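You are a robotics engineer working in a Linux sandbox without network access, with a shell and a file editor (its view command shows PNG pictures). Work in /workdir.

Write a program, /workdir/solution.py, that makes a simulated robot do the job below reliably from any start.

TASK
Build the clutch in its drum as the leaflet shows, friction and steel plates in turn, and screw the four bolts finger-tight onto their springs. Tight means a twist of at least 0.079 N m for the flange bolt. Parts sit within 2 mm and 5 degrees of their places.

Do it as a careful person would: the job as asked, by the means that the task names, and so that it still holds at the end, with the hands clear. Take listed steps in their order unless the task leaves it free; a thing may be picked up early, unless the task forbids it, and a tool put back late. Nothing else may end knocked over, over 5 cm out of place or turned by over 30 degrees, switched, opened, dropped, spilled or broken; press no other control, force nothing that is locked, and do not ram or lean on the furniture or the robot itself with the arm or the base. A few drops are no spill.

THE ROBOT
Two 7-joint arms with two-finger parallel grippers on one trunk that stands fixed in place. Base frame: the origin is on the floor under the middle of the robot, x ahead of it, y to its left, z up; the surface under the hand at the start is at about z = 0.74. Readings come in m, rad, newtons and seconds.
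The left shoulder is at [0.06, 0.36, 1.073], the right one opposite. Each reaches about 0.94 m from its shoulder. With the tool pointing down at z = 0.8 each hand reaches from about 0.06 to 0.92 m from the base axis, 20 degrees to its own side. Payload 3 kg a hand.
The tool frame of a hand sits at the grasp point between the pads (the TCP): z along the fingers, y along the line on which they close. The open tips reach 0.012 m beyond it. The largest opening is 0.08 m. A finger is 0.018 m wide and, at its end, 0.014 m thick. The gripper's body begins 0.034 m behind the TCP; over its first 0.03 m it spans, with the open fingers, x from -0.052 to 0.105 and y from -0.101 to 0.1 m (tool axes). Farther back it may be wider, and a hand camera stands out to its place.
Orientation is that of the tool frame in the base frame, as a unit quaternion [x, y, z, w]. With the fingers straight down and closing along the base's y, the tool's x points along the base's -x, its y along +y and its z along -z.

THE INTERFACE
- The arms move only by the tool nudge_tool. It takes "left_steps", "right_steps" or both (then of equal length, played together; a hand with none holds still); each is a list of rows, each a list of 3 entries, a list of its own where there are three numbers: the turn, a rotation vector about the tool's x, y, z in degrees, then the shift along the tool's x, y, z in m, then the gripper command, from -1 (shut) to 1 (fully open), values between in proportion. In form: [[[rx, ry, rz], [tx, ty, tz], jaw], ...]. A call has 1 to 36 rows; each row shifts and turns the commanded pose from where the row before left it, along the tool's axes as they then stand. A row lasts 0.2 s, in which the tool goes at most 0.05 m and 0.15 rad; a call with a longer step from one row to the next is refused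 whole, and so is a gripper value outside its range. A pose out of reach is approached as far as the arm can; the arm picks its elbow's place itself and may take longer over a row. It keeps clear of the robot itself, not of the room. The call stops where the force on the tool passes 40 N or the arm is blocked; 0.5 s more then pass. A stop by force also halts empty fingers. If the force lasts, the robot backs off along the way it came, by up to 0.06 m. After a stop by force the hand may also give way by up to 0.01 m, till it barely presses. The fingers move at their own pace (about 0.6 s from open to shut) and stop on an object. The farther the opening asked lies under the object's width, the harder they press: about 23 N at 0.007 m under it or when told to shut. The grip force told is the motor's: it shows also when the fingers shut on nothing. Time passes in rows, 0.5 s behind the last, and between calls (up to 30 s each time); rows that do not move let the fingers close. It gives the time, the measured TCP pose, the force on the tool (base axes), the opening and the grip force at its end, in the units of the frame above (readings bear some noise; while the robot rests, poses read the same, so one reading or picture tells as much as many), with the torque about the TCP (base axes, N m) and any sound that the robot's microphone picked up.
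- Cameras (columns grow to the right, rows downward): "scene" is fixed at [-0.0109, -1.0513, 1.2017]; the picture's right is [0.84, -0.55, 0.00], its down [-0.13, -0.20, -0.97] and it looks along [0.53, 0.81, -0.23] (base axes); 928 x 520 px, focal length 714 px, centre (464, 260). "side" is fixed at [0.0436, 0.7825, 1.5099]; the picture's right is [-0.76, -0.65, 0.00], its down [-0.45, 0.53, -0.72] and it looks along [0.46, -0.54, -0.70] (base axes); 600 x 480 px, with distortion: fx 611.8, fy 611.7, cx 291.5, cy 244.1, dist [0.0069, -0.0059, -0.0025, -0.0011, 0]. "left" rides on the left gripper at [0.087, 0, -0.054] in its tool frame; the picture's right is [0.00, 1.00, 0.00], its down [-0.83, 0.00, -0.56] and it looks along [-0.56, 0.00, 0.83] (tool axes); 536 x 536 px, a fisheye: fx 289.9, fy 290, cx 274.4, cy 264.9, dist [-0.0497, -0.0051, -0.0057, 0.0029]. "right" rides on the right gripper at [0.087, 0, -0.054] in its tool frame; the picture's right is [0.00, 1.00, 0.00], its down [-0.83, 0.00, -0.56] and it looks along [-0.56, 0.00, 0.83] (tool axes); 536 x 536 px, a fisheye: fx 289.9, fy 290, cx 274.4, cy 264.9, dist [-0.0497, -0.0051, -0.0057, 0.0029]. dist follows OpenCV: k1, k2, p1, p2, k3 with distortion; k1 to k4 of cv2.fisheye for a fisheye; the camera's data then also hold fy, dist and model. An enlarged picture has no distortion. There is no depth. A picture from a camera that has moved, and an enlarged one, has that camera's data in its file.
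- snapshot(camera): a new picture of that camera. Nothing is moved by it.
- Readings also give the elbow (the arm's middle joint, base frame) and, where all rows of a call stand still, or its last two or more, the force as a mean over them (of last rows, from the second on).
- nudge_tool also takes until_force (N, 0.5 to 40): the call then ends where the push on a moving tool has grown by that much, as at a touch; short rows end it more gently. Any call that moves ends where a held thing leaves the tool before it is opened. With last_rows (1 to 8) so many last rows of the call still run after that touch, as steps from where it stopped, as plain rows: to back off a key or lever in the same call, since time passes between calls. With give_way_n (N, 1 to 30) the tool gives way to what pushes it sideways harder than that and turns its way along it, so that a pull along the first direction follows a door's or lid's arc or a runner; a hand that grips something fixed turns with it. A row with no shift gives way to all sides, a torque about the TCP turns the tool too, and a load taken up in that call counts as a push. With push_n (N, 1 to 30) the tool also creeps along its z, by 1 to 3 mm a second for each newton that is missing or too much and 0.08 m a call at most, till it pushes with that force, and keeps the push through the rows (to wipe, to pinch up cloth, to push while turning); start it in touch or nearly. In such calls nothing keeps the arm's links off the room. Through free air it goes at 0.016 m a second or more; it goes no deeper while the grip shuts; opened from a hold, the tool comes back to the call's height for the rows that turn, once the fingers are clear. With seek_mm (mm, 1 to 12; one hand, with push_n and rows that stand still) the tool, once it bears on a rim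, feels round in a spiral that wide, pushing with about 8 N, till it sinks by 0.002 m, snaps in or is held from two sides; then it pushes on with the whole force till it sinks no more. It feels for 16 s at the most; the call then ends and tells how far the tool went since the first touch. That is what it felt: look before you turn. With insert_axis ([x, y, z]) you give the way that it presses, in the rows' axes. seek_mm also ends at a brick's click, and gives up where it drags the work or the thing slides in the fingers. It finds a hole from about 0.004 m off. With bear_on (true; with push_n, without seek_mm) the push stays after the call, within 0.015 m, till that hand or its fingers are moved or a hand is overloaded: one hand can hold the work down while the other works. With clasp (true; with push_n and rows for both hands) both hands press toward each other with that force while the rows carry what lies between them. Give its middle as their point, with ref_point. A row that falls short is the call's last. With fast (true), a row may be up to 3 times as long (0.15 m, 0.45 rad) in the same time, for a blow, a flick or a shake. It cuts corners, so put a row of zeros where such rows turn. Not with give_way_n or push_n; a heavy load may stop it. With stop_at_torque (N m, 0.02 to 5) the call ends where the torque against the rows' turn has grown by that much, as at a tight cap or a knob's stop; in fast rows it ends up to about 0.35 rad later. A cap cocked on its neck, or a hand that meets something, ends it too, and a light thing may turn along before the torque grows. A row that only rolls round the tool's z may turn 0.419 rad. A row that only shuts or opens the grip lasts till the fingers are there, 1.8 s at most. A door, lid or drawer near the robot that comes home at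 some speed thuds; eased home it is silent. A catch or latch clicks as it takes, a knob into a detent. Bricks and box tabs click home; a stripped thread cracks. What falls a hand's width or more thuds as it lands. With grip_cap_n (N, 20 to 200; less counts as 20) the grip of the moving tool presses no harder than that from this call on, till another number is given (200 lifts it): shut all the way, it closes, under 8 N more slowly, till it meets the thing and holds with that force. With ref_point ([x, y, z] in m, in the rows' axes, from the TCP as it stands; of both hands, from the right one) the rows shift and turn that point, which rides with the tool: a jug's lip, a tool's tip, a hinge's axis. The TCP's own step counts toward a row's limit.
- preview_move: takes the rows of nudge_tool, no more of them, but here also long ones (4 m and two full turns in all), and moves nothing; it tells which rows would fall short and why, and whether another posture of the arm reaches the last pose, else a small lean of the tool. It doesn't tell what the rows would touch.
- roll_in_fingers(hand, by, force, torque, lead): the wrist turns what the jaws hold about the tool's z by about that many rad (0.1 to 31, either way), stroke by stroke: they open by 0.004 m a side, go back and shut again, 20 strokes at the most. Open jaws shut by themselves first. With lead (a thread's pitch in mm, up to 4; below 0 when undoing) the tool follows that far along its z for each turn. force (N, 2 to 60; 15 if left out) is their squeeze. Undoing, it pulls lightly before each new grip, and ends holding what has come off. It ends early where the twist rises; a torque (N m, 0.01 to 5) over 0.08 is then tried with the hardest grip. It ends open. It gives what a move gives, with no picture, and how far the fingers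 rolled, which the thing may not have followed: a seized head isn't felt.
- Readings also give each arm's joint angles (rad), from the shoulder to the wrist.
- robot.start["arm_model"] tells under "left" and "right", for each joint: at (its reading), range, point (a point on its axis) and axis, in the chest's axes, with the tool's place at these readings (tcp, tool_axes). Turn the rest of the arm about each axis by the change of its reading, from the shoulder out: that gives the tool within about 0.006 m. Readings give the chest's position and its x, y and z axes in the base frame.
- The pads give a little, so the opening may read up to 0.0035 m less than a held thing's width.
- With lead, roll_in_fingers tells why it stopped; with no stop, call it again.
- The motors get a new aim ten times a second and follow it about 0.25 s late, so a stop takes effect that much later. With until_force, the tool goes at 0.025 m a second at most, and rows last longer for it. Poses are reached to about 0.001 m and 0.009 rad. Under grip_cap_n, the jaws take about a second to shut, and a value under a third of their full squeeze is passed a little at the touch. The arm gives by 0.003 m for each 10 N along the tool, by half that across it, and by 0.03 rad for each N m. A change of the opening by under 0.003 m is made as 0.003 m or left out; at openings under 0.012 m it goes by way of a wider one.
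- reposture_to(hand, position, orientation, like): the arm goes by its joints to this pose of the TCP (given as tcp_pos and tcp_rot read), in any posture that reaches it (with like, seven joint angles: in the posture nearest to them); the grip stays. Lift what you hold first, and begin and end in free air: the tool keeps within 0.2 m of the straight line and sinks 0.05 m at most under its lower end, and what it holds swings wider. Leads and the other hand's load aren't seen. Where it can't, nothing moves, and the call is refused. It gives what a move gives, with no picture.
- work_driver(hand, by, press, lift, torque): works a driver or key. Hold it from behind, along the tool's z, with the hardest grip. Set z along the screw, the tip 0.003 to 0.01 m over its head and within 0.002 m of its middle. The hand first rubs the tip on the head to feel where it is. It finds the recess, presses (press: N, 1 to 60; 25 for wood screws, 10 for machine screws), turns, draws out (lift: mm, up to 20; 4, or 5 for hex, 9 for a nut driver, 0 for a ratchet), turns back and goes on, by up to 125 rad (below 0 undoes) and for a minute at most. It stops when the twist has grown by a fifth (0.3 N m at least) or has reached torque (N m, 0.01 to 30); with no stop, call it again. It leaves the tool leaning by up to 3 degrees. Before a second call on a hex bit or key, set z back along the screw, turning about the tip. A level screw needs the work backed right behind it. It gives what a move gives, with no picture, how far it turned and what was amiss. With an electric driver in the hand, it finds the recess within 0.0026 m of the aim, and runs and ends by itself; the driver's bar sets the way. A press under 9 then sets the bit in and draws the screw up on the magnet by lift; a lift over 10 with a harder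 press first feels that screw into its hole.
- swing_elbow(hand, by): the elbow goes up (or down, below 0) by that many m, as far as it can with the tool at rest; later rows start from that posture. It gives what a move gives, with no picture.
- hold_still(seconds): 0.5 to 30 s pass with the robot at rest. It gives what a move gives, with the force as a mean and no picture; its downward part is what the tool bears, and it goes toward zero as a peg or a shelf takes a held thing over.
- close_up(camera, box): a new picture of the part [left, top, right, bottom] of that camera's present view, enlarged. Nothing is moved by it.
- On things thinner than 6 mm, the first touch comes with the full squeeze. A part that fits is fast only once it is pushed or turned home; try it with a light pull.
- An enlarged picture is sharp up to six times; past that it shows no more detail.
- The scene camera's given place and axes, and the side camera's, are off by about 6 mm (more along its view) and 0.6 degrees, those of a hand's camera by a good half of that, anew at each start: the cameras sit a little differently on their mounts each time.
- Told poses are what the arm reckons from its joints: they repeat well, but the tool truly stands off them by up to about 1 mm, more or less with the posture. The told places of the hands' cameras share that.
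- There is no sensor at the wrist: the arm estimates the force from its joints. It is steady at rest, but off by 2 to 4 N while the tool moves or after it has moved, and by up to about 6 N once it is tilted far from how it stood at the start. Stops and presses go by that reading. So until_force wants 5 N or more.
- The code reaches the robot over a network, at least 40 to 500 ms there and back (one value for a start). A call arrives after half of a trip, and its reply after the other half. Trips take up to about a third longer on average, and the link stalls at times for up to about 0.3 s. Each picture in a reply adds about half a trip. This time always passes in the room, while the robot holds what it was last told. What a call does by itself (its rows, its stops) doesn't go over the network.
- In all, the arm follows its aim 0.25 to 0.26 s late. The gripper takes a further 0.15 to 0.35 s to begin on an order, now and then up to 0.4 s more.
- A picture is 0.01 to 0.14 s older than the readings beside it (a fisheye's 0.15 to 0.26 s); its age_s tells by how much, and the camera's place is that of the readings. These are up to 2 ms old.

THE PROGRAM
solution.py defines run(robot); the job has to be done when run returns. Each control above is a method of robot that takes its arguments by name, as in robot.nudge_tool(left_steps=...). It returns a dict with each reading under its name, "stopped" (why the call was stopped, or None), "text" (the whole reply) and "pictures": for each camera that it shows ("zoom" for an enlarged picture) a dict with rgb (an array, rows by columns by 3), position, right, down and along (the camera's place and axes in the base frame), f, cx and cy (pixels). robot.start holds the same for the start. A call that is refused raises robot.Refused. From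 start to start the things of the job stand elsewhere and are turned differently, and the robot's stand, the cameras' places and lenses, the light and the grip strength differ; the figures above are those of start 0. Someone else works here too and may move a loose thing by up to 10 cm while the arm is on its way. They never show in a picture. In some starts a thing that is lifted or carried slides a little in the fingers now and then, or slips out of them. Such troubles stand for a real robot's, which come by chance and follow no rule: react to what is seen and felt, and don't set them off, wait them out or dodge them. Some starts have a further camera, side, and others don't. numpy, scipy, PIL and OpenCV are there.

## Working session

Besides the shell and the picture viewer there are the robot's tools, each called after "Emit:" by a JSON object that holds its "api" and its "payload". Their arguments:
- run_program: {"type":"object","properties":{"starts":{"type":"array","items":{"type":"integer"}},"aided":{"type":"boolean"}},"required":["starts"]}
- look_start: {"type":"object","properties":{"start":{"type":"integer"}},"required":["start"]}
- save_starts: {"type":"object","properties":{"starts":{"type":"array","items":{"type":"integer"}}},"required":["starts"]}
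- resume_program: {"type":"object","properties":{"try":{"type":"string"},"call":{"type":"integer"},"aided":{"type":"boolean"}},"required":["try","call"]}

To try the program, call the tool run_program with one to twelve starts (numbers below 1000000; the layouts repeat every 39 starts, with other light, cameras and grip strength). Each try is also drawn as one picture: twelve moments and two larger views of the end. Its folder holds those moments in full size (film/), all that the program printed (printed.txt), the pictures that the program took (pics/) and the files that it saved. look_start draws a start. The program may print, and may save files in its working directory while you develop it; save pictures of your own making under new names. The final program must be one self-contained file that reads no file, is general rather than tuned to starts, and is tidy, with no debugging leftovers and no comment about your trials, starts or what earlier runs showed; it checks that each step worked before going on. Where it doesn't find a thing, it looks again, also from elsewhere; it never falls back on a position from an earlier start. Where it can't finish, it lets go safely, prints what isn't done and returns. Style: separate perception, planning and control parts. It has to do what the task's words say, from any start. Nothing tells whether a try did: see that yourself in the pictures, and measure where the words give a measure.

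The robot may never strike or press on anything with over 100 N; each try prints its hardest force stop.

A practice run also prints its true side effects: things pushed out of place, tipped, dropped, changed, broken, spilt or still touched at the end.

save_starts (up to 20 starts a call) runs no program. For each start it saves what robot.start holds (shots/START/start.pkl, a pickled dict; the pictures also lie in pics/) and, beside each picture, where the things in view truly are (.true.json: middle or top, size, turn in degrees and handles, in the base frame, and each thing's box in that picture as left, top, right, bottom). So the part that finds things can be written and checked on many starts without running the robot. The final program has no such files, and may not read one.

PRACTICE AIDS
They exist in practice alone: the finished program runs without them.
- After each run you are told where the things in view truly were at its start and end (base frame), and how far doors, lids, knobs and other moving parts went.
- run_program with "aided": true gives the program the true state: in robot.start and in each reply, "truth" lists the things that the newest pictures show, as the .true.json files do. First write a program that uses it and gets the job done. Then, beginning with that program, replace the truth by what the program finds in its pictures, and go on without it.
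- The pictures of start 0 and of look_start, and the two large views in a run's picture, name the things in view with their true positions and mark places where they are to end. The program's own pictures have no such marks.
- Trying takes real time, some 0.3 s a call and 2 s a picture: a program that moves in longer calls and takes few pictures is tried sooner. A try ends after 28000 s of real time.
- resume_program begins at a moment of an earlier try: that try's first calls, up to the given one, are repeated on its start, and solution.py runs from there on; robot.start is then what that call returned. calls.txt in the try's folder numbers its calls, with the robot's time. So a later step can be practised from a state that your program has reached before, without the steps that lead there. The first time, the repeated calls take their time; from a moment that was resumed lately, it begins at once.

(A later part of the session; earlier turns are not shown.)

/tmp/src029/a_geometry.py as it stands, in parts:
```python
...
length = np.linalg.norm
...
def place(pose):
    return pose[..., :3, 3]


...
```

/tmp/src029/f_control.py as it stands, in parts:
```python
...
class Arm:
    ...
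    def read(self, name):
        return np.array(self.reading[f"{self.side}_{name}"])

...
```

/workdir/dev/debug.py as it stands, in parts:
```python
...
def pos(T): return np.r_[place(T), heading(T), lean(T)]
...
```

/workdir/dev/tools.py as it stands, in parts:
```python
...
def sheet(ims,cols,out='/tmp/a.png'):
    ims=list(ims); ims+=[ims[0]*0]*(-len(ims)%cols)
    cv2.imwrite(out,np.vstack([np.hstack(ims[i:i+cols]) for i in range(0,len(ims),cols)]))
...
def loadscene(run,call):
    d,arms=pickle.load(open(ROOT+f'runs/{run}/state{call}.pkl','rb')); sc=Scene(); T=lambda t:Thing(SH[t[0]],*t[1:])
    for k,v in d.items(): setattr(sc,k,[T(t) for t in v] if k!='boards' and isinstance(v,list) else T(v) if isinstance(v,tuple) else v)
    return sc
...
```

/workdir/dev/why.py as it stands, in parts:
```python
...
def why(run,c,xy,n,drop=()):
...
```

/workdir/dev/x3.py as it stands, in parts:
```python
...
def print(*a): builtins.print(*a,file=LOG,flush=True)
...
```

```bash
cd /workdir && cat src/d_scene.py
```

```text
# ======================================================================================
# Perception: what lies where on the table
# ======================================================================================

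LEVEL_SLACK = (10, 10, 1.5, 0.3, 0.3, 10)
FREE_SLACK = (5, 5, 5, 8, 8, 8)


def neighbours(things, point):
    """The things that may hide something at that point."""
    return [thing for thing in things if thing.shape.tubes and length(thing.middle - point) < thing.shape.radius + 45]


def blobs(mask, closing, opening, least_area):
    """The convex outlines of the large patches in a mask."""
    mask = cv2.morphologyEx(filled(mask, closing), cv2.MORPH_OPEN, disc(opening))
    return [hull[:, 0] for hull in map(cv2.convexHull, contours(mask)) if cv2.contourArea(hull) > least_area]


def peaks(merit, least, spacing, most):
    merit, found = merit.astype(np.float32), []
    while len(found) < most and merit.max() > least:
        found.append(np.array(cv2.minMaxLoc(merit)[3]))
        cv2.circle(merit, found[-1].tolist(), round(spacing), 0, -1)
    return found


def silhouettes(view, things, margin):
    mask = np.zeros(view.size[::-1], np.uint8)
    for thing in things:
        skin = thing.shape.skin
        skin = skin[skin[:, 2] > BOARD_TOP] if thing.shape in (DRUM, PEGBOARD) else skin
        pixels = view.project(carry(thing.pose, skin))
        mask[tuple(pixels[view.within(pixels, 0)].round().astype(int).T[::-1])] = 1
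    return cv2.dilate(mask, disc(margin)) > 0


def attitudes(shape, leans, step):
    """Turns that stand a shape upright or lean it by the given angles, all the way round."""
    upright = spun(np.eye(4), shape.period, 12 if shape.small else 4)
    return upright + [way @ turn(angle * Y) @ turn(shape.period / 2 * Z)
                      for angle in leans for way in spun(np.eye(4), 360, step)]


def centred(shape, attitude, middle):
    return shift(middle) @ attitude @ shift(-shape.height / 2 * Z)


def find_drum(views, level):
    found = []
    for view in views:
        scale = view.scale_at(level)
        for hull in blobs(cv2.dilate(filled(view.colours["red"], 1), disc(20 * scale)), 1, 1, (160 * scale) ** 2):
            middle, _, angle = cv2.minAreaRect(np.float32(view.point_at(hull, level + BASE_TOP)[:, :2]))
            guesses = [shift((*middle, level)) @ turn((wrap(angle, 90) + more) * Z) for more in spread(4, 2)]
            found.append(locate(DRUM, guesses, grid(2, 14, 14, 0), 2, [view], (10, 10, 10, 0.001, 0.001, 5), tries=2))
    return best_of(found)


def find_leaflet(views, drum):
    """The leaflet behind the drum, by the outline of its paper."""
    papers = [view.of_mask(cv2.morphologyEx(filled(view.colours["grey"], 1), cv2.MORPH_OPEN, disc(3))) for view in views]
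    guesses = [shift(place(drum.pose) + 150 * X) @ turn(angle * Z) for angle in spread(6, 1)]
    return locate(LEAFLET, guesses, grid(3, 66, 180, 0), 3, papers, (10, 10, 0.1, 0.1, 0.1, 2), [drum], tries=8)


def find_boards(views, level):
    """The outlines of all wooden boards, and the pegboard if it is among them."""
    outlines, pegboards = [], []
    for view in views:
        scale = view.scale_at(level)
        for hull in blobs(view.colours["wood"], 1, 7 * scale, (50 * scale) ** 2):
            outlines.append(view.point_at(hull, level + BOARD_TOP))
            middle, sides, angle = cv2.minAreaRect(np.float32(outlines[-1][:, :2]))
            if 95 < min(sides) and max(sides) < 160:
                guesses = spun(shift((*middle, level)) @ turn(angle * Z), 360, 90)
                pegboards.append(locate(PEGBOARD, guesses, grid(1.5, 9, 9, 0), 1.5, [view], LEVEL_SLACK))
    return outlines, sorted(pegboards, key=lambda board: board.support)[-1:]


def find_rails(views, middle, level, others):
    guesses = spun(shift((*middle[:2], level + RAIL_TOP)), 180, 3)
    return locate(RAILS, guesses, grid(1.5, 9, 9, 0), 1.5, views, LEVEL_SLACK, others)


def share_of_colour(view, colour, points):
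    pixels = view.project(points)
    pixels = pixels[view.within(pixels)].round().astype(int)
    return view.colours[colour][pixels[:, 1], pixels[:, 0]].sum() / max(len(pixels), 1)


def is_lined(ring, view, others=()):
    """Whether the face of a ring shows the brown lining of a friction plate."""
    face = carry(ring, polar(49, np.arange(0, 360, 2.3), 2))
    return share_of_colour(view, "brown", face[view.clear(face, others)]) > 0.4


def find_large_parts(views, shapes, rims, offsets, spacing):
    """All large parts have a rim of the same size: rims are looked for first, then what is inside each."""
    merits = np.array([sum(view.likeness(*view.edges_of(RIM, rim), offsets, 3 * view.scale(place(rim))) for view in views) for rim in rims])
    which, merits, fits, found = merits.argmax(0), merits.max(0) / len(RIM.fixed_edges) / len(views), [], []
    while merits.max() > 0.4 and len(fits) < 60:
        at = merits.argmax()
        merits[length(offsets - offsets[at], axis=1) < spacing] = 0
        fits.append(refine(RIM, shift(offsets[at]) @ rims[which[at]], views, (5, 5, 5, 2 * len(views), 2 * len(views), 1), reach=2))
    fits.sort(key=lambda fit: fit.support)
    while fits and fits[-1].support > 0.25 and len(found) < 8:
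        rim = fits.pop().pose
        fits = [fit for fit in fits if length(place(fit.pose - rim)) + 54 * length(axis(fit.pose - rim)) > 8]
        shifts = grid(2, 2, 2, 6 * (len(views) == 1)) @ np.array([X, Y, 2.5 * unit(place(views[0].camera) - place(rim))])
        parts = [locate(shape, spun(rim @ shift(-shape.tubes[0][5] * Z), shape.period, 4), shifts, 2, views, FREE_SLACK, tries=3)
                 for shape in shapes if (shape is FRICTION) == is_lined(rim, views[0])]
        found += sorted(parts, key=lambda part: part.support)[-1:]
    return [thing for thing in found if thing.support > 0.35]


def find_level_parts(view, shapes, level):
    """Large parts that lie level, anywhere in a view from above."""
    corners = view.point_at(np.array([(0, 0), view.size]), level)
    rims = [shift(corners.mean(0) + height * Z) for height in (4, 18)]
    return find_large_parts([view], shapes, rims, grid(2.5, *(abs(corners[1] - corners[0])[:2] / 2 - 30), 0), 25)


def find_leaning_parts(views, shapes, spot):
    """Large parts in any attitude, round a spot that the views show from close by."""
    ways = [turn(way) for way in grid(8, 72, 72, 0) if length(way) < 74]
    return find_large_parts(views, shapes, shift(spot) @ ways, grid(3, 48, 48, 12) * (1, 1, 3), 7)


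def find_strays(view, level, known):
    """Spots on the table where something large lies that is not among the known things."""
    scale, table = view.scale_at(level), np.zeros(view.size[::-1], np.uint8)
    cv2.fillPoly(table, blobs(~view.colours["grey"], 1, 10 * scale, (200 * scale) ** 2), 1)
    strange = cv2.morphologyEx(table & (view.colours["grey"] | view.colours["brown"]), cv2.MORPH_OPEN, disc(2 * scale))
    density = cv2.GaussianBlur(np.float32(strange & ~silhouettes(view, known, 5 * scale)), (0, 0), 40 * scale)
    return [view.point_at(pixel, level + 35) for pixel in peaks(density, 0.05, 110 * scale, 3)]


def find_small_parts(view, shapes, ground, known):
    """Springs and bolts are looked for at patches of their colours, pins and bolts at unexplained corners."""
    def fit(shape, pixel):
        guesses = []
        for attitude in attitudes(shape, shape.resting_leans, 30):
            rise = shape.height / 2 * attitude[2, 2] - carry(attitude, shape.hull)[:, 2].min()
            floor = ground.height_at(view.point_at(pixel, ground.level + rise))
            guesses.append(centred(shape, attitude, view.point_at(pixel, floor + rise)))
        return locate(shape, guesses, grid(1.3, 9, 9, 0), 1.3, [view], (3, 3, 3, 4, 4, 8),
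                      neighbours(known, place(guesses[0])), tries=3)

    def plausible(thing):
        core = carry(thing.pose, thing.shape.skin[::10])
        wooden, yellow = (share_of_colour(view, colour, core) for colour in ("wood", "yellow"))
        coloured = {SPRING: True, PIN: wooden + yellow < 0.4, BOLT: yellow > 0.03}[thing.shape]
        return coloured and thing.support > 0.28 and view.within(view.project(thing.outline(8))).all()

    scale, found = view.scale_at(ground.level), []
    for shape, colour in ((SPRING, "blue"), (BOLT, "yellow")):
        if shape in shapes:
            free = ~silhouettes(view, [thing for thing in known if thing.shape in (shape, LEAFLET)], 3 * scale)
            density = cv2.GaussianBlur(np.float32(view.colours[colour] & free), (0, 0), 6 * scale)
            found += [fit(shape, pixel) for pixel in peaks(density, 0.1, 19 * scale, 6)]
    corners = np.sqrt(cv2.cornerMinEigenVal(np.sqrt(view.image.mean(2) + 4), round(4 * scale)).clip(0))
    density = cv2.GaussianBlur(corners * ~silhouettes(view, known + found, 5 * scale), (0, 0), 5 * scale)
    for pixel in peaks(density, 1.8 * np.median(corners), 20 * scale, 4):
        found += [fit(shape, pixel) for shape in (PIN, BOLT) if shape in shapes]
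    return [thing for thing in found if plausible(thing)]


def find_again(thing, views, others):
    """A thing at about the pose in which it was last seen, if one of the views shows it there."""
    fits = [locate(thing.shape, [thing.pose], grid(1, 4, 4, 0), 1, [view], (2, 2, 0.5, 1, 1, 2), neighbours(others, thing.middle), tries=2)
            for view in views if view.within(view.project(thing.outline())).all()]
    return best_of(fit for fit in fits if fit.support > 0.35)


def recognise(thing, views, others):
    """A thing's exact pose from close views: about as it was thought to lie, or else in any attitude."""
    def better(fit, ways, middle, offsets, step):
        if fit.support > (0.7 if shape.small else 0.55):
            return fit
        rough = locate(shape, [centred(shape, way, middle) for way in ways], offsets, step, views, FREE_SLACK, others, tries=6)
        fine = locate(shape, spun(rough.pose, shape.period, 4), grid(1, 1, 1, 1), 1, views, FREE_SLACK, others)
        return best_of([fit, fine])

    shape = thing.shape
    near = grid(1.5, 8, 8, 9) if shape.small else grid(2, 6, 6, 8)
    best = locate(shape, spun(thing.pose, shape.period, 12 if shape.small else 3), near, 1.5, views, FREE_SLACK, others)
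    for slant in range(18, 91 if shape is SPRING else 181, 36) if shape.small else ():
        ways = [spin for way in attitudes(shape, (slant, slant + 18), 18) for spin in spun(way, shape.period, 20)]
        best = better(best, ways, thing.middle, grid(1.8, 11, 11, 15), 1.8)
    ways = [shift(-place(best.pose)) @ best.pose @ turn(way) for way in grid(6, 12, 12, 0)]
    step = 1 if shape.small else 2.5
    return polished(better(best, ways, best.middle, step * grid(1, 4, 4, 6), step), views, FREE_SLACK, others)


def recognise_held(shape, hold, view):
    """A thing between the fingers, where it may have slid along the pads or turned on them."""
    shape, step, tries = (SPRING_WIRE, 0.6, 10) if shape is SPRING else (shape, 1.0, 4)
    rolls = (0, -5, 5) if shape in (FRICTION, STEEL) else (0,)
    guesses = [view.tool @ turn((roll, pitch, 0)) @ spin for roll in rolls for pitch in spread(9, 3)
               for spin in spun(hold, shape.period * shape.small, 12 if shape is BOLT else 30)]
    fit = locate(shape, guesses, grid(step, 5, 1.3, 8) @ view.tool[:3, :3].T, step, [view], FREE_SLACK, tries=tries)
    sight = unit(fit.middle - place(view.camera))
    fits = [refine(shape, shift(depth * sight) @ fit.pose, [view], FREE_SLACK, reach=0.6) for depth in spread(3, 1.5)]
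    return polished(best_of([fit] + fits), [view], FREE_SLACK)


def find_offset(thing, view, others):
    """How far across the line of sight a thing lies from where it was thought to; None if it has gone."""
    if view.clear(carry(thing.pose, thing.shape.skin[::10]), others).mean() < 0.7:
        return np.eye(4)
    sight = unit(thing.middle - place(view.camera))
    seen = locate(thing.shape, [thing.pose], carry(swing(Z, sight), grid(1, 3, 3, 0)), 1, [view], (2, 2, 2, 0.3, 0.3, 2), others, tries=2)
    return shift(np.cross(sight, np.cross(seen.middle - thing.middle, sight))) if seen.support > 0.45 else None


def find_clutch(scene, view, held):
    """The frame in which the seats lie, as seen over a held part. The hub has some play in the drum, which is kept track of."""
    drum = locate(DRUM, [scene.drum.pose], grid(1, 2, 2, 1), 1, [view], (1, 1, 1, 0.001, 0.001, 0.5), scene.built + [held], tries=1)
    if drum.support < 0.4 or length(drum.middle - scene.drum.middle) > 3:
        drum = scene.drum
    if held.shape in (HUB, FRICTION):
        return drum.pose
    hub, *others = scene.built
    if held.shape is not BOLT:
        seen = refine(HUB, drum.pose @ hub.seat, [view], (0.5, 0.5, 0.001, 0.001, 0.001, 1), others + [drum, held], reach=1)
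        hub.seat = inverse(drum.pose) @ seen.pose if seen.support > 0.5 else hub.seat
    return drum.pose @ shift(place(hub.seat) * (1, 1, 0)) @ turn(wrap(heading(hub.seat), HUB.period) * Z)


def find_in_drum(part, views, others):
    """A part in its place, or hanging above it, level or with one side down; None if it is not there."""
    shape = part.shape
    fits = [locate(shape, spun(part.pose, shape.period * shape.small, 12), grid(1, 2, 2, 16) + 14 * Z, 1, views, FREE_SLACK, others)]
    if shape in PLATE_PITCH and fits[0].support < 0.7:
        cocked = [raised(part.pose, 54 * np.radians(slant)) @ way @ turn(slant * Y) @ inverse(way)
                  for slant in (3, 6, 9, 12, 15) for way in spun(np.eye(4), 360, 15)]
        fits += [locate(shape, cocked, grid(1.5, 2, 2, 3), 1.5, views, FREE_SLACK, others),
                 locate(shape, spun(part.pose, shape.period, 3), grid(1.5, 5, 5, 14) + 17 * Z, 1.5, views, FREE_SLACK, others)]
    found = polished(best_of(fits), views, FREE_SLACK, others)
    if shape in PLATE_PITCH:
        return found if found.support > 0.33 and is_lined(found.pose, views[0], others) == (shape is FRICTION) else None
    return found if found.support > 0.4 else None


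class Relief:
    """The height of whatever stands on the table, in cells of 1 mm."""

    CORNER, CELLS = np.array([100, -800]), (1200, 1800)
    MARGINS = (0, 1, 2, 3, 5, 8)

    def __init__(self, level, boards, things):
        self.level, heights = level, np.full(self.CELLS, level, np.float32)
        for board in boards:
            cv2.fillConvexPoly(heights, np.int32((board[:, :2] - self.CORNER)[:, ::-1]), level + BOARD_TOP)
        for thing in things:
            skin = carry(thing.pose, thing.shape.skin)
            np.maximum.at(heights.ravel(), self.cells(skin), skin[:, 2].astype(np.float32))
        self.layers = [(cv2.dilate(heights, disc(margin)) if margin else heights).ravel() for margin in self.MARGINS]

    def cells(self, points):
        cells = (points[..., :2] - self.CORNER).astype(int)
        return np.ravel_multi_index((cells[..., 0], cells[..., 1]), self.CELLS, mode="clip")

    def height_at(self, point):
        return np.percentile(self.layers[0][self.cells(point + grid(2, 6, 6, 0))], 35)

    def depth(self, points, layer=-1):
        """How far the points have to rise to be clear of everything, by one of the margins."""
        return (self.layers[layer][self.cells(points)] - points[..., 2]).max(-1)

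    def clearance(self, points):
        """The widest of the margins that the points keep to all sides; -1 if they hit something."""
        cells, heights = self.cells(points), points[:, 2]
        for margin, layer in zip(self.MARGINS[::-1], self.layers[::-1]):
            near = layer[cells] > heights
            if not near.any():
                return margin
            cells, heights = cells[near], heights[near]
        return -1


class Scene:
    """What is known of the table: its fixtures, the loose parts, and the parts that are built in."""

    def __init__(self):
        self.level, self.drum, self.leaflet = 740.0, None, None
        self.boards, self.pegboards, self.rails, self.loose, self.built = [], [], [], [], []

    def things(self, but=None):
        things = [self.drum, self.leaflet] + self.pegboards + self.rails + self.built + self.loose
        return [thing for thing in things if thing and thing is not but]

    def next_shape(self):
        return next(iter(ORDER[len(self.built):]), None)

    def missing(self):
        return collections.Counter(ORDER) - collections.Counter(thing.shape for thing in self.built + self.loose)

    def lacks(self, small):
        return [shape for shape in self.missing() if shape.small == small]

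    def on_drum(self, point, margin=0.0):
        return length((point - self.drum.middle)[:2]) < 50 + margin

    def relief(self, but=None):
        return Relief(self.level, self.boards, self.things(but))
```

```bash
cd /workdir && grep -v "fit \|feel" runs/029_start95/log.txt | sed -n '1,200p' | awk '/c23[0-9]|c2[4-9][0-9]|c[34][0-9][0-9]|c5[0-4][0-9]/' | cut -c1-420 | head -70
```

```text
c234   seated True
c234 PART 6 steel plate t 549.60 cpu 103.28
c238   pick ste right cost 12.84 grasp 6.67 w 13.20 firm seat (609.7 -285.2 768.5 -74.9 20.0) -> (795.9 52.6 822.9 -0.0 20.0)
c246     held gap 12.40
c248     slid (-0.2 0.4 0.2 -0.0 0.1 0.1)
c249     play -0.31 0.16 -0.07
c254     let go (796.1 101.0 810.3 -179.8 0.1) tool (0.5 20.0)
c261   seated True
c261 PART 7 friction plate t 631.10 cpu 110.00
c261 SETBACK the friction plate cannot be brought to the drum
c292 SURVEY level 741.00 rails 7 bol(740,221,L1,0.84) bol(736,-7,L1,0.82) spr(510,27,L1,0.79) lif(523,-90,L0,0.78) spr(533,291,L0,0.77) bol(795,5,L1,0.75) spr(643,71,L3,0.74) spr(836,30,L1,0.71) pre(822,-302,L0,0.68) bol(494,71,L1,0.67) fri(808,334,L1,0.58)
c292 PART 7 friction plate t 673.40 cpu 117.89
c292 SETBACK the friction plate cannot be brought to the drum
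c323 SURVEY level 741.00 rails 7 spr(643,70,L4,0.89) lif(523,-91,L1,0.88) bol(741,221,L1,0.83) spr(510,26,L1,0.80) fri(806,336,L2,0.74) bol(494,71,L1,0.74) spr(535,288,L0,0.71) bol(736,-7,L1,0.71) pre(822,-303,L0,0.70) bol(795,5,L1,0.69)
c323 PART 7 friction plate t 715.10 cpu 125.34
c323 SETBACK the friction plate cannot be brought to the drum
c358 SURVEY level 741.00 rails 7 lif(524,-91,L0,0.87) spr(511,27,L1,0.84) bol(741,221,L0,0.84) spr(645,71,L4,0.83) spr(536,288,L0,0.78) bol(495,71,L1,0.75) bol(795,6,L1,0.74) fri(806,334,L1,0.72) pre(822,-303,L0,0.72) bol(736,-7,L1,0.67) spr(836,30,L0,0.80)
c358 PART 7 friction plate t 770.00 cpu 134.98
c362   pick bol left cost 7.53 grasp 0.00 w 12 firm  (740.3 221.2 773.5 -55.2 0.6) -> (380.0 -20.0 773.7 0.0 0.0)
c367     held gap 11.00
c369     slid (-0.2 0.1 0.4 -0.2 -0.0 0.0)
c372     let go (379.6 -20.4 740.7 -0.2 0.3) tool (-0.1 0.5)
c374 SETBACK the friction plate cannot be brought to the drum
c410 SURVEY level 741.00 rails 7 spr(510,26,L1,0.83) spr(535,287,L0,0.81) lif(524,-92,L1,0.81) spr(643,70,L3,0.79) fri(806,334,L1,0.78) bol(736,-7,L1,0.78) bol(795,5,L1,0.75) spr(836,30,L1,0.72) pre(822,-302,L0,0.70) bol(494,70,L1,0.69) bol(379,-20,L0,0.85)
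c410 PART 7 friction plate t 854.70 cpu 146.98
c410 SETBACK the friction plate cannot be brought to the drum
c442 SURVEY level 741.00 rails 7 spr(643,70,L4,0.86) lif(524,-89,L1,0.84) fri(806,335,L1,0.82) spr(509,26,L1,0.80) spr(534,289,L0,0.74) bol(735,-6,L1,0.74) bol(378,-20,L0,0.73) bol(493,72,L1,0.73) pre(823,-303,L0,0.72) bol(795,5,L1,0.70)
c442 PART 7 friction plate t 897.70 cpu 155.34
c442 SETBACK the friction plate cannot be brought to the drum
c477 SURVEY level 741.00 rails 7 spr(642,70,L4,0.90) lif(524,-90,L1,0.88) spr(509,26,L1,0.82) spr(534,287,L0,0.81) bol(379,-20,L1,0.81) bol(493,71,L1,0.76) bol(735,-7,L1,0.73) bol(795,5,L1,0.71) pre(822,-303,L0,0.68) fri(806,337,L1,0.68) spr(836,30,L0,0.78)
c477 PART 7 friction plate t 954.90 cpu 166.96
c477 SETBACK the friction plate cannot be brought to the drum
c510 SURVEY level 741.00 rails 7 spr(510,26,L1,0.82) lif(522,-91,L1,0.81) bol(735,-7,L1,0.79) spr(535,286,L1,0.79) bol(380,-20,L1,0.78) bol(795,5,L1,0.75) pre(822,-302,L0,0.70) spr(643,70,L3,0.69) spr(836,30,L1,0.69) bol(495,71,L1,0.68) fri(805,334,L1,0.63)
c510 PART 7 friction plate t 998.50 cpu 174.02
c512   pick fri left cost 4.34 grasp 3.00 w 17.50 firm seat (781.9 382.6 769.2 25.3 0.1) -> (797.4 152.5 821.6 -0.0 0.0)
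c518     held gap 17.20
c520     slid (0.2 0.3 0.3 0.1 0.1 0.1)
c521     play -0.31 0.16 -0.07
c525     let go (796.9 100.6 810.6 -0.1 0.4) tool (-0.3 1.0)
c532   seated True
c532 PART 8 lifter pin t 1051.50 cpu 179.30
c536   pick lif left cost 2.22 grasp 0.00 w 7.90 firm seat (524.2 -91.4 765.5 0.0 0.1) -> (797.4 100.0 817.2 -0.0 0.0)
c543     held gap 6.80
c545     slid (0.2 -0.1 -0.2 0.1 0.4 0.0)
c546     play -0.25 0.27 0.06
```

```bash
cd /workdir && cat src/b_shapes.py
```

```text
# ======================================================================================
# Shapes: what the parts and the hand look like.
# Edges are rows of a point and its tangent; tubes are (x, y, inner r, outer r, foot, top).
# ======================================================================================

def line(a, b, count):
    a, b = np.asarray(a, float), np.asarray(b, float)
    along = ((np.arange(count) + 0.5) / count * 0.9 + 0.05)[:, None]
    return np.c_[a + (b - a) * along, np.tile(unit(b - a), (count, 1))]


def polyline(corners, count):
    return np.vstack([line(a, b, count) for a, b in zip(corners, corners[1:])])


def arc(radius, height, count, first=0.0, last=360.0, centre=(0, 0, 0)):
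    angles = first + (last - first) * (np.arange(count) + 0.5) / count
    return np.c_[polar(radius, angles, height) + centre, polar(1.0, angles + 90)]


def around(count, *edges, first=0.0):
    pairs = np.vstack(edges).reshape(-1, 3)
    return np.vstack([carry(turn((first + 360 * k / count) * Z), pairs) for k in range(count)]).reshape(-1, 6)


def mirrored(*edges):
    edges = np.vstack(edges)
    return np.vstack([edges, edges * [1, -1, 1, 1, -1, 1]])


def flanks(barrel, eye):
    """The two lines in which an upright cylinder shows against its background."""
    x, y, radius, foot, top = barrel
    to_eye = eye[:2] - (x, y)
    half = np.degrees(np.arccos(min(1.0, radius / (length(to_eye) + 1e-9))))
    rims = polar(radius, bearing(to_eye) + np.array([-half, half])) + (x, y, 0)
    return np.vstack([line(rim + foot * Z, rim + top * Z, int(np.clip(top - foot, 2, 10))) for rim in rims])


def hidden_by_tubes(tubes, points, eye, skin=0.3):
    sight = eye - points
    rise = np.where(abs(sight[:, 2]) < 1e-6, 1e-6, sight[:, 2])
    hidden = np.zeros(len(points), bool)
    for x, y, inner, outer, foot, top in tubes:
        enter, leave = np.sort(np.clip([(foot + skin - points[:, 2]) / rise, (top - skin - points[:, 2]) / rise], 0, 1), 0)
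        start, way = points[:, :2] - (x, y), sight[:, :2]
        nearest = np.clip(-(start * way).sum(1) / ((way * way).sum(1) + 1e-9), enter, leave)
        near, first, last = (length(start + way * t[:, None], axis=1) for t in (nearest, enter, leave))
        hidden |= (leave > enter) & (near < outer - skin) & (np.maximum(first, last) > inner + skin)
    return hidden


def hidden_by_boxes(boxes, points, eye):
    sight = eye - points + 1e-9
    hidden = np.zeros(len(points), bool)
    for low, high in boxes:
        a, b = (low - points) / sight, (high - points) / sight
        hidden |= np.minimum(a, b).max(1).clip(0, None) < np.maximum(a, b).min(1).clip(None, 1)
    return hidden


def tube_skin(x, y, inner, outer, foot, top, step=0.9):
    hoops = [(radius, height) for radius in span(inner, outer, step) for height in (foot, top)]
    hoops += [(outer, height) for height in span(foot, top, step)]
    return np.vstack([polar(radius, span(0, 360, 57 * step / (radius + 0.1)), height)
                      for radius, height in hoops]) + (x, y, 0)


def box_skin(low, high, step=0.9):
    sides = [span(a, b, step) for a, b in zip(low, high)]
    faces = [np.meshgrid(*[side[[0, -1]] if side is flat else side for side in sides]) for flat in sides]
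    return np.vstack([np.stack(face, axis=-1).reshape(-1, 3) for face in faces])


class Shape:
    """A rigid thing, with z as its axis and z = 0 at its foot. It looks alike every `period` degrees.

    Its tubes hide what lies behind them, its barrels show as two flanks, and its skin is what a hand can hit.
    Its edges show within `blur` of their places.
    """

    blur = 0.6

    def __init__(self, name, period, edges, tubes=(), barrels=(), bumps=(), resting_leans=()):
        self.name, self.period, self.resting_leans = name, period, resting_leans
        self.tubes, self.barrels = tubes, barrels
        self.fixed_edges = np.vstack(edges)
        self.skin = np.vstack([tube_skin(*tube) for tube in tubes] + list(bumps))
        self.hull = self.skin[ConvexHull(self.skin).vertices]
        self.radius, self.height = length(self.hull[:, :2], axis=1).max(), self.hull[:, 2].max()
        self.small = self.radius < 20

    def edges(self, eye):
        """The edges that can be seen from the eye, which is given in the part's own frame."""
        edges = np.vstack([self.fixed_edges] + [flanks(barrel, eye) for barrel in self.barrels])
        return edges[~hidden_by_tubes(self.tubes, edges[:, :3], eye)]


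class Coil(Shape):
    """A spring. It is known by the outline of its blue patch, as its turns give too many like edges."""

    blur = 0.9

    def __init__(self, name, radius, wire, height):
        rims = [arc(radius, level, 40) for level in (1.4 * wire, height - 1.4 * wire)]
        super().__init__(name, 0, rims, [(0, 0, radius - wire, radius + wire, 0, height)],
                         [(0, 0, radius + 0.85 * wire, 2 * wire, height - 2 * wire)], resting_leans=(90,))
        self.wire = wire

    def edges(self, eye):
        points, tangents = self.fixed_edges[:, :3], self.fixed_edges[:, 3:]
        sight, outward = eye - points, unit(points * (1, 1, 0))
        endward = np.sign(points[:, 2:] - self.height / 2) * Z
        across = unit(np.cross(tangents, sight))
        across *= np.sign((across * (outward + endward)).sum(1, keepdims=True))
        on_outline = ((sight * outward).sum(1) > 0) != ((sight * endward).sum(1) > 0)
        return np.vstack([np.c_[points + self.wire * across, tangents][on_outline], flanks(self.barrels[0], eye)])


class Helix(Shape):
    """The wire of a spring, as it shows from close by. It has risen to the heights after so many turns."""

    def __init__(self, name, radius, wire, turns, heights):
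        angles = span(0, 360 * turns[-1], 13)
        core = polar(radius, angles, np.interp(angles / 360, turns, heights))
        super().__init__(name, 360, [np.c_[core, unit(np.gradient(core, axis=0))]], bumps=[core])
        self.wire = wire

    def edges(self, eye):
        core, tangents = self.fixed_edges[:, :3], self.fixed_edges[:, 3:]
        across = self.wire * unit(np.cross(tangents, eye - core))
        edges = np.vstack([np.c_[core + side * across, tangents] for side in (1, -1)])
        apart = length(core - eye, axis=1) ** 2 - (unit(edges[:, :3] - eye) @ (core - eye).T) ** 2
        return edges[apart.min(1) > (0.95 * self.wire) ** 2]


POSTS = polar(27.0, 45 + 90 * np.arange(4))
BASE_HALF, BASE_TOP, DRUM_FLOOR, HUB_TOP, DRUM_TOP = 84.0, 8.0, 34.0, 59.4, 65.3

DRUM = Shape("drum", 90, [
    around(8, mirrored(
        polyline([polar(63.07, 22.5, DRUM_TOP), (62.3, 8.76, DRUM_TOP), (57.84, 8.76, DRUM_TOP),
                  polar(58.47, 22.5, DRUM_TOP)], 4),
        line((62.6, 6.76, DRUM_FLOOR), (62.6, 6.76, 61.5), 6),
        line((56.02, 6.76, DRUM_FLOOR), (56.02, 6.76, 61.5), 6),
        line((56.02, 6.76, 61.5), polar(56.4, 22.5, 61.5), 3))),
    around(4, line((7.0, -7.0, 46.4), (7.0, 7.0, 46.4), 4), line((5.05, -5.05, 49.4), (5.05, 5.05, 49.4), 4),
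           line((BASE_HALF, -BASE_HALF, BASE_TOP), (BASE_HALF, BASE_HALF, BASE_TOP), 20))],
    [(0, 0, 57, 61, 8, 64), (0, 0, 0, 70, 8, 24), (0, 0, 0, 61, 8, 33), (0, 0, 0, 7, 8, 47)],
    bumps=[tube_skin(0, 0, 57, 63, 8, DRUM_TOP), tube_skin(0, 0, 69, 72, 8, 24),
           box_skin((-BASE_HALF, -BASE_HALF, 0), (BASE_HALF, BASE_HALF, BASE_TOP))]
    + [tube_skin(x, y, 0, 6.2, 8, 12.8) for x in (-72.8, 72.8) for y in (-72.8, 72.8)])

HUB = Shape("hub", 90, [
    arc(53.8, 4.4, 60), arc(34.83, 26.3, 48), arc(13.06, 24.0, 20), arc(4.25, 24.0, 12),
    around(12, arc(39.9, 26.3, 2, -6, 6)),
    around(12, line((42.7, -5, 23), (42.7, 5, 23), 2), line((42.7, -5, 4.4), (42.7, 5, 4.4), 2),
           line((40.74, -2.6, 26.3), (40.74, 2.6, 26.3), 1),
           mirrored(line((42.7, 5, 4.4), (42.7, 5, 23), 3), line((42.7, 5, 23), (40.74, 2.6, 26.3), 1)), first=15),
    around(4, arc(3.69, 47.1, 12, centre=POSTS[0]), arc(2.87, 46.3, 12, centre=POSTS[0]))],
    [(0, 0, 0, 53.8, 0, 4.4), (0, 0, 34.83, 39.9, 0, 26.3), (0, 0, 4, 13.76, 0, 24)]
    + [(x, y, 4, 5.2, 0, 47.1) for x, y, _ in POSTS],
    [(0, 0, 13.76, 4, 24)] + [(x, y, 5.2, 20, 47) for x, y, _ in POSTS])

FRICTION = Shape("friction plate", 45, [
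    around(24, arc(44.54, 3, 2, -5.5, 5.5), arc(54.2, 3, 2, -5.5, 5.5),
           mirrored(line(polar(44.54, 6.63, 3), polar(54.2, 6.63, 3), 2))),
    around(8, line((61.7, -6.06, 2.8), (61.7, 6.06, 2.8), 7), mirrored(line((55, 6.06, 2.8), (61.7, 6.06, 2.8), 5)))],
    [(0, 0, 44.3, 54.3, 0, 3)],
    bumps=[carry(way, box_skin((54, -6, 0), (61.7, 6, 3))) for way in spun(np.eye(4), 360, 45)])

STEEL = Shape("steel plate", 30, [
    arc(54, 2, 84),
    around(12, arc(43.63, 2, 4, 9, 21), line((40.75, -4.66, 2), (40.75, 4.66, 2), 4),
           mirrored(line((40.75, 4.66, 2), (43.35, 4.66, 2), 2)))],
    [(0, 0, 43.6, 54, 0, 2)])

COVER = Shape("pressure plate", 90, [
    arc(54, 9.5, 60), arc(54, 0, 60), around(4, arc(5.54, 9.5, 16, centre=POSTS[0])),
    arc(10.65, 22.4, 24), arc(4.49, 22.4, 16)],
    [(0, 0, 0, 54, 0, 9.5), (0, 0, 0, 11.43, 0, 22.4)], [(0, 0, 11.43, 9.5, 22.4)])

PIN = Shape("lifter pin", 0, [arc(8.98, 9.1, 40), arc(8.98, 7, 20), arc(3, 25.9, 20), arc(3.35, 0, 10)],
            [(0, 0, 0, 3.97, 0, 24), (0, 0, 0, 9, 7, 9.1), (0, 0, 0, 3, 0, 26)],
            [(0, 0, 3.97, 9.1, 24), (0, 0, 3.97, 1, 7)], resting_leans=(52, 108))

BOLT = Shape("bolt", 60, [
    arc(9.48, 19.85, 36), arc(9.4, 18.1, 36), arc(2.9, 0.8, 10),
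    around(6, line((6, -3.46, 27.85), (6, 3.46, 27.85), 5), line((6, 3.46, 20), (6, 3.46, 27.8), 3))],
    [(0, 0, 0, 2.95, 0, 20), (0, 0, 0, 9.5, 18.1, 19.85), (0, 0, 0, 6.2, 18.1, 27.85)], [(0, 0, 2.95, 1, 18)],
    resting_leans=(70, 112))

SPRING = Coil("spring", 7.22, 1.0, 26.0)
SPRING_WIRE = Helix("spring wire", 7.1, 1.1, (0, 0.85, 6.15, 7), (1.1, 1.55, 24.45, 24.9))

ORDER = [HUB] + 3 * [FRICTION, STEEL] + [FRICTION, PIN, COVER] + 4 * [SPRING] + 4 * [BOLT]

RIM = Shape("rim of a large part", 0, [arc(54, 0, 60)], bumps=[tube_skin(0, 0, 53, 54, -1, 0)])

BOARD_TOP, RAIL_TOP = 8.0, 16.0
RAILS = Shape("rails", 180, [around(2, mirrored(
    line((0, 24, 0), (56, 24, 0), 14), line((0, 32, 0), (56, 32, 0), 14), line((56, 24, 0), (56, 32, 0), 3)))],
    bumps=[box_skin((-56, y - 4, -8), (56, y + 4, 0)) for y in (-28, 28)])

PEGS = ([(x, y, 3.0, 6.7, BOARD_TOP, 28.0) for x, y in ((-40, -45), (-40, 0), (-40, 45), (0, -45))]
        + [(x, y, 0.0, 4.7, BOARD_TOP, 15.3) for x, y in ((40, -45), (40, 0), (40, 45), (0, 45))]
        + [(0, 0, 4.4, 6.9, BOARD_TOP, 17.0)])
PEGBOARD = Shape("pegboard", 360, [
    around(2, polyline([(57.5, -67.5, BOARD_TOP), (57.5, 67.5, BOARD_TOP), (-57.5, 67.5, BOARD_TOP)], 16)),
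    *[arc(radius, top, 8, centre=(x, y, 0)) for x, y, *radii, _, top in PEGS for radius in radii if radius]],
    PEGS, bumps=[box_skin((-57.5, -67.5, 0), (57.5, 67.5, BOARD_TOP))])

LEAFLET = Shape("leaflet", 360, [mirrored(polyline([(0, 110, 3), (0, 210, 3), (20, 210, 37.6)], 25))],
                bumps=[carry(shift(3 * Z) @ turn(30 * Y), box_skin((0, -210, 0), (3, 210, 300))),
                       box_skin((150, -210, 263), (260, 210, 264)), box_skin((0, -210, 2), (200, 210, 3), 4)])

FINGER_LINES = np.array([
    [8.78, -14.22, 9.23, 8.86, -14.24, -5.36], [8.83, -9.32, 10.0, 8.9, -9.3, -5.1],
    [8.81, -14.9, -4.63, 10.29, -24.35, -21.08], [10.37, -25.09, -21.32, 10.37, -25.12, -29.98],
    [9.15, -7.9, -5.82, -7.31, -7.91, -5.76], [9.01, -7.42, -5.12, 10.22, -16.73, -21.16],
    [10.39, -11.46, -23.15, 10.33, -11.4, -30.48], [7.52, -11.95, 10.98, 6.71, -3.02, 11.28],
    [-9.05, -6.48, -5.22, -8.85, -1.49, -5.19], [8.97, -6.01, -5.44, 8.92, -1.01, -5.39],
    [10.83, -14.08, -22.78, 9.58, -11.59, -22.49]])
TIP = 12.2
CAMERA_MOUNT = shift((86.7, 0, -53.8)) @ turn(-34.215 * Y) @ turn(90 * Z)


HAND_SKIN = np.vstack([box_skin(low, high, step) for low, high, step in [
    ((-25, -104, -60), (25, 104, -32), 5.5), ((-35, -107, -112), (35, 104, -60), 9), ((-55, -16, -88), (-26, 16, -44), 5.5),
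    ((-48, -104, -160), (48, 92, -108), 12), ((-55, -55, -270), (55, 55, -160), 20)]]
    + [carry(CAMERA_MOUNT, box_skin((-16, -16, -34), (16, 16, 0), 5.5))])


def finger_edges(gap):
    return mirrored(*[line(ends[:3] - gap / 2 * Y, ends[3:] - gap / 2 * Y, 8) for ends in FINGER_LINES])


def hand_boxes(gap):
    """The fingers and the palm as boxes (low corner, high corner) in the tool frame."""
    half = gap / 2
    finger = [((-9, half, -5), (9, half + 14.3, TIP)), ((-10, half + 2, -13), (10, half + 20, -5)),
              ((-10.6, half + 6, -34), (10.6, half + 25.2, -13))]
    boxes = [np.sort(np.array(box) * (1, side, 1), axis=0) for box in finger for side in (1, -1)]
    return boxes + [np.array([(-32, -101, -100), (32, 101, -34)], float)]


@functools.cache
def finger_skin(gap):
    return np.vstack([box_skin(*box, 2.5 if box[1, 2] > 0 else 4.0) for box in hand_boxes(gap)[:-1]])
```

```bash
cd /workdir && cat > /tmp/t1.py <<'EOF'
__name__='x'
exec(open('/workdir/dev/why.py').read())
ims=[]
for c in (261,292,323,410,442,477,510):
    ims.append(why('029_start95',c,(806,334),7))
    sc=loadscene('029_start95',c)
    print([pos(r.pose) for r in sc.rails if length(place(r.pose)[:2]-(806,334))<60], sc.level)
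sheet([cv2.resize(i,None,fx=1.6,fy=1.6) for i in ims],4)
EOF
python /tmp/t1.py
```

```text
029_start95 friction plate [806.99 338.57 752.21  24.27   1.37] axis [-0.02 -0.02  1.  ] drum [797.36 100.04] leaf [892.6  101.3   -0.53]
   left {'finger': 350, 'hand': 18} 0 []
   right {'finger': 350, 'hand': 18} 0 []
[array([800.23, 335.42, 756.88, 177.29,   0.01])] 741.0005618679445
029_start95 friction plate [807.75 334.5  752.27  24.47   1.19] axis [-0.02 -0.01  1.  ] drum [797.36 100.04] leaf [892.6  101.3   -0.53]
   left {'finger': 352, 'hand': 16} 0 []
   right {'finger': 352, 'hand': 16} 0 []
[array([800.23, 335.42, 756.88, 177.29,   0.01])] 741.0005618679445
029_start95 friction plate [806.45 336.28 752.64  24.77   1.73] axis [-0.03 -0.01  1.  ] drum [797.36 100.04] leaf [892.6  101.3   -0.53]
   left {'finger': 334, 'hand': 34} 0 []
   right {'finger': 334, 'hand': 34} 0 []
[array([800.23, 335.42, 756.88, 177.29,   0.01])] 741.0005618679445
029_start95 friction plate [806.18 333.96 753.54  25.28   1.1 ] axis [-0.02  0.    1.  ] drum [797.36 100.04] leaf [892.6  101.3   -0.53]
   left {'finger': 322, 'hand': 45, 'strain': 1} 0 []
   right {'finger': 322, 'hand': 45, 'strain': 1} 0 []
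[array([800.23, 335.42, 756.88, 177.29,   0.01])] 741.0005618679445
029_start95 friction plate [805.7  335.47 754.23  25.29   0.65] axis [-0.01 -0.    1.  ] drum [797.36 100.04] leaf [892.6  101.3   -0.53]
   left {'finger': 316, 'hand': 52} 0 []
   right {'finger': 316, 'hand': 52} 0 []
[array([800.23, 335.42, 756.88, 177.29,   0.01])] 741.0005618679445
029_start95 friction plate [805.74 336.8  753.26  24.32   0.99] axis [-0.02 -0.01  1.  ] drum [797.36 100.04] leaf [892.6  101.3   -0.53]
   left {'finger': 334, 'hand': 34} 0 []
   right {'finger': 334, 'hand': 34} 0 []
[array([800.23, 335.42, 756.88, 177.29,   0.01])] 741.0005618679445
029_start95 friction plate [805.45 333.52 753.51  24.41   1.46] axis [-0.03 -0.    1.  ] drum [797.36 100.04] leaf [892.6  101.3   -0.53]
   left {'finger': 316, 'hand': 47, 'strain': 4} 1 [(20.1, 17.5, 21.0, -66.0, 21.0)]
   right {'finger': 316, 'hand': 47, 'strain': 5} 0 []
[array([800.23, 335.42, 756.88, 177.29,   0.01])] 741.0005618679445
```

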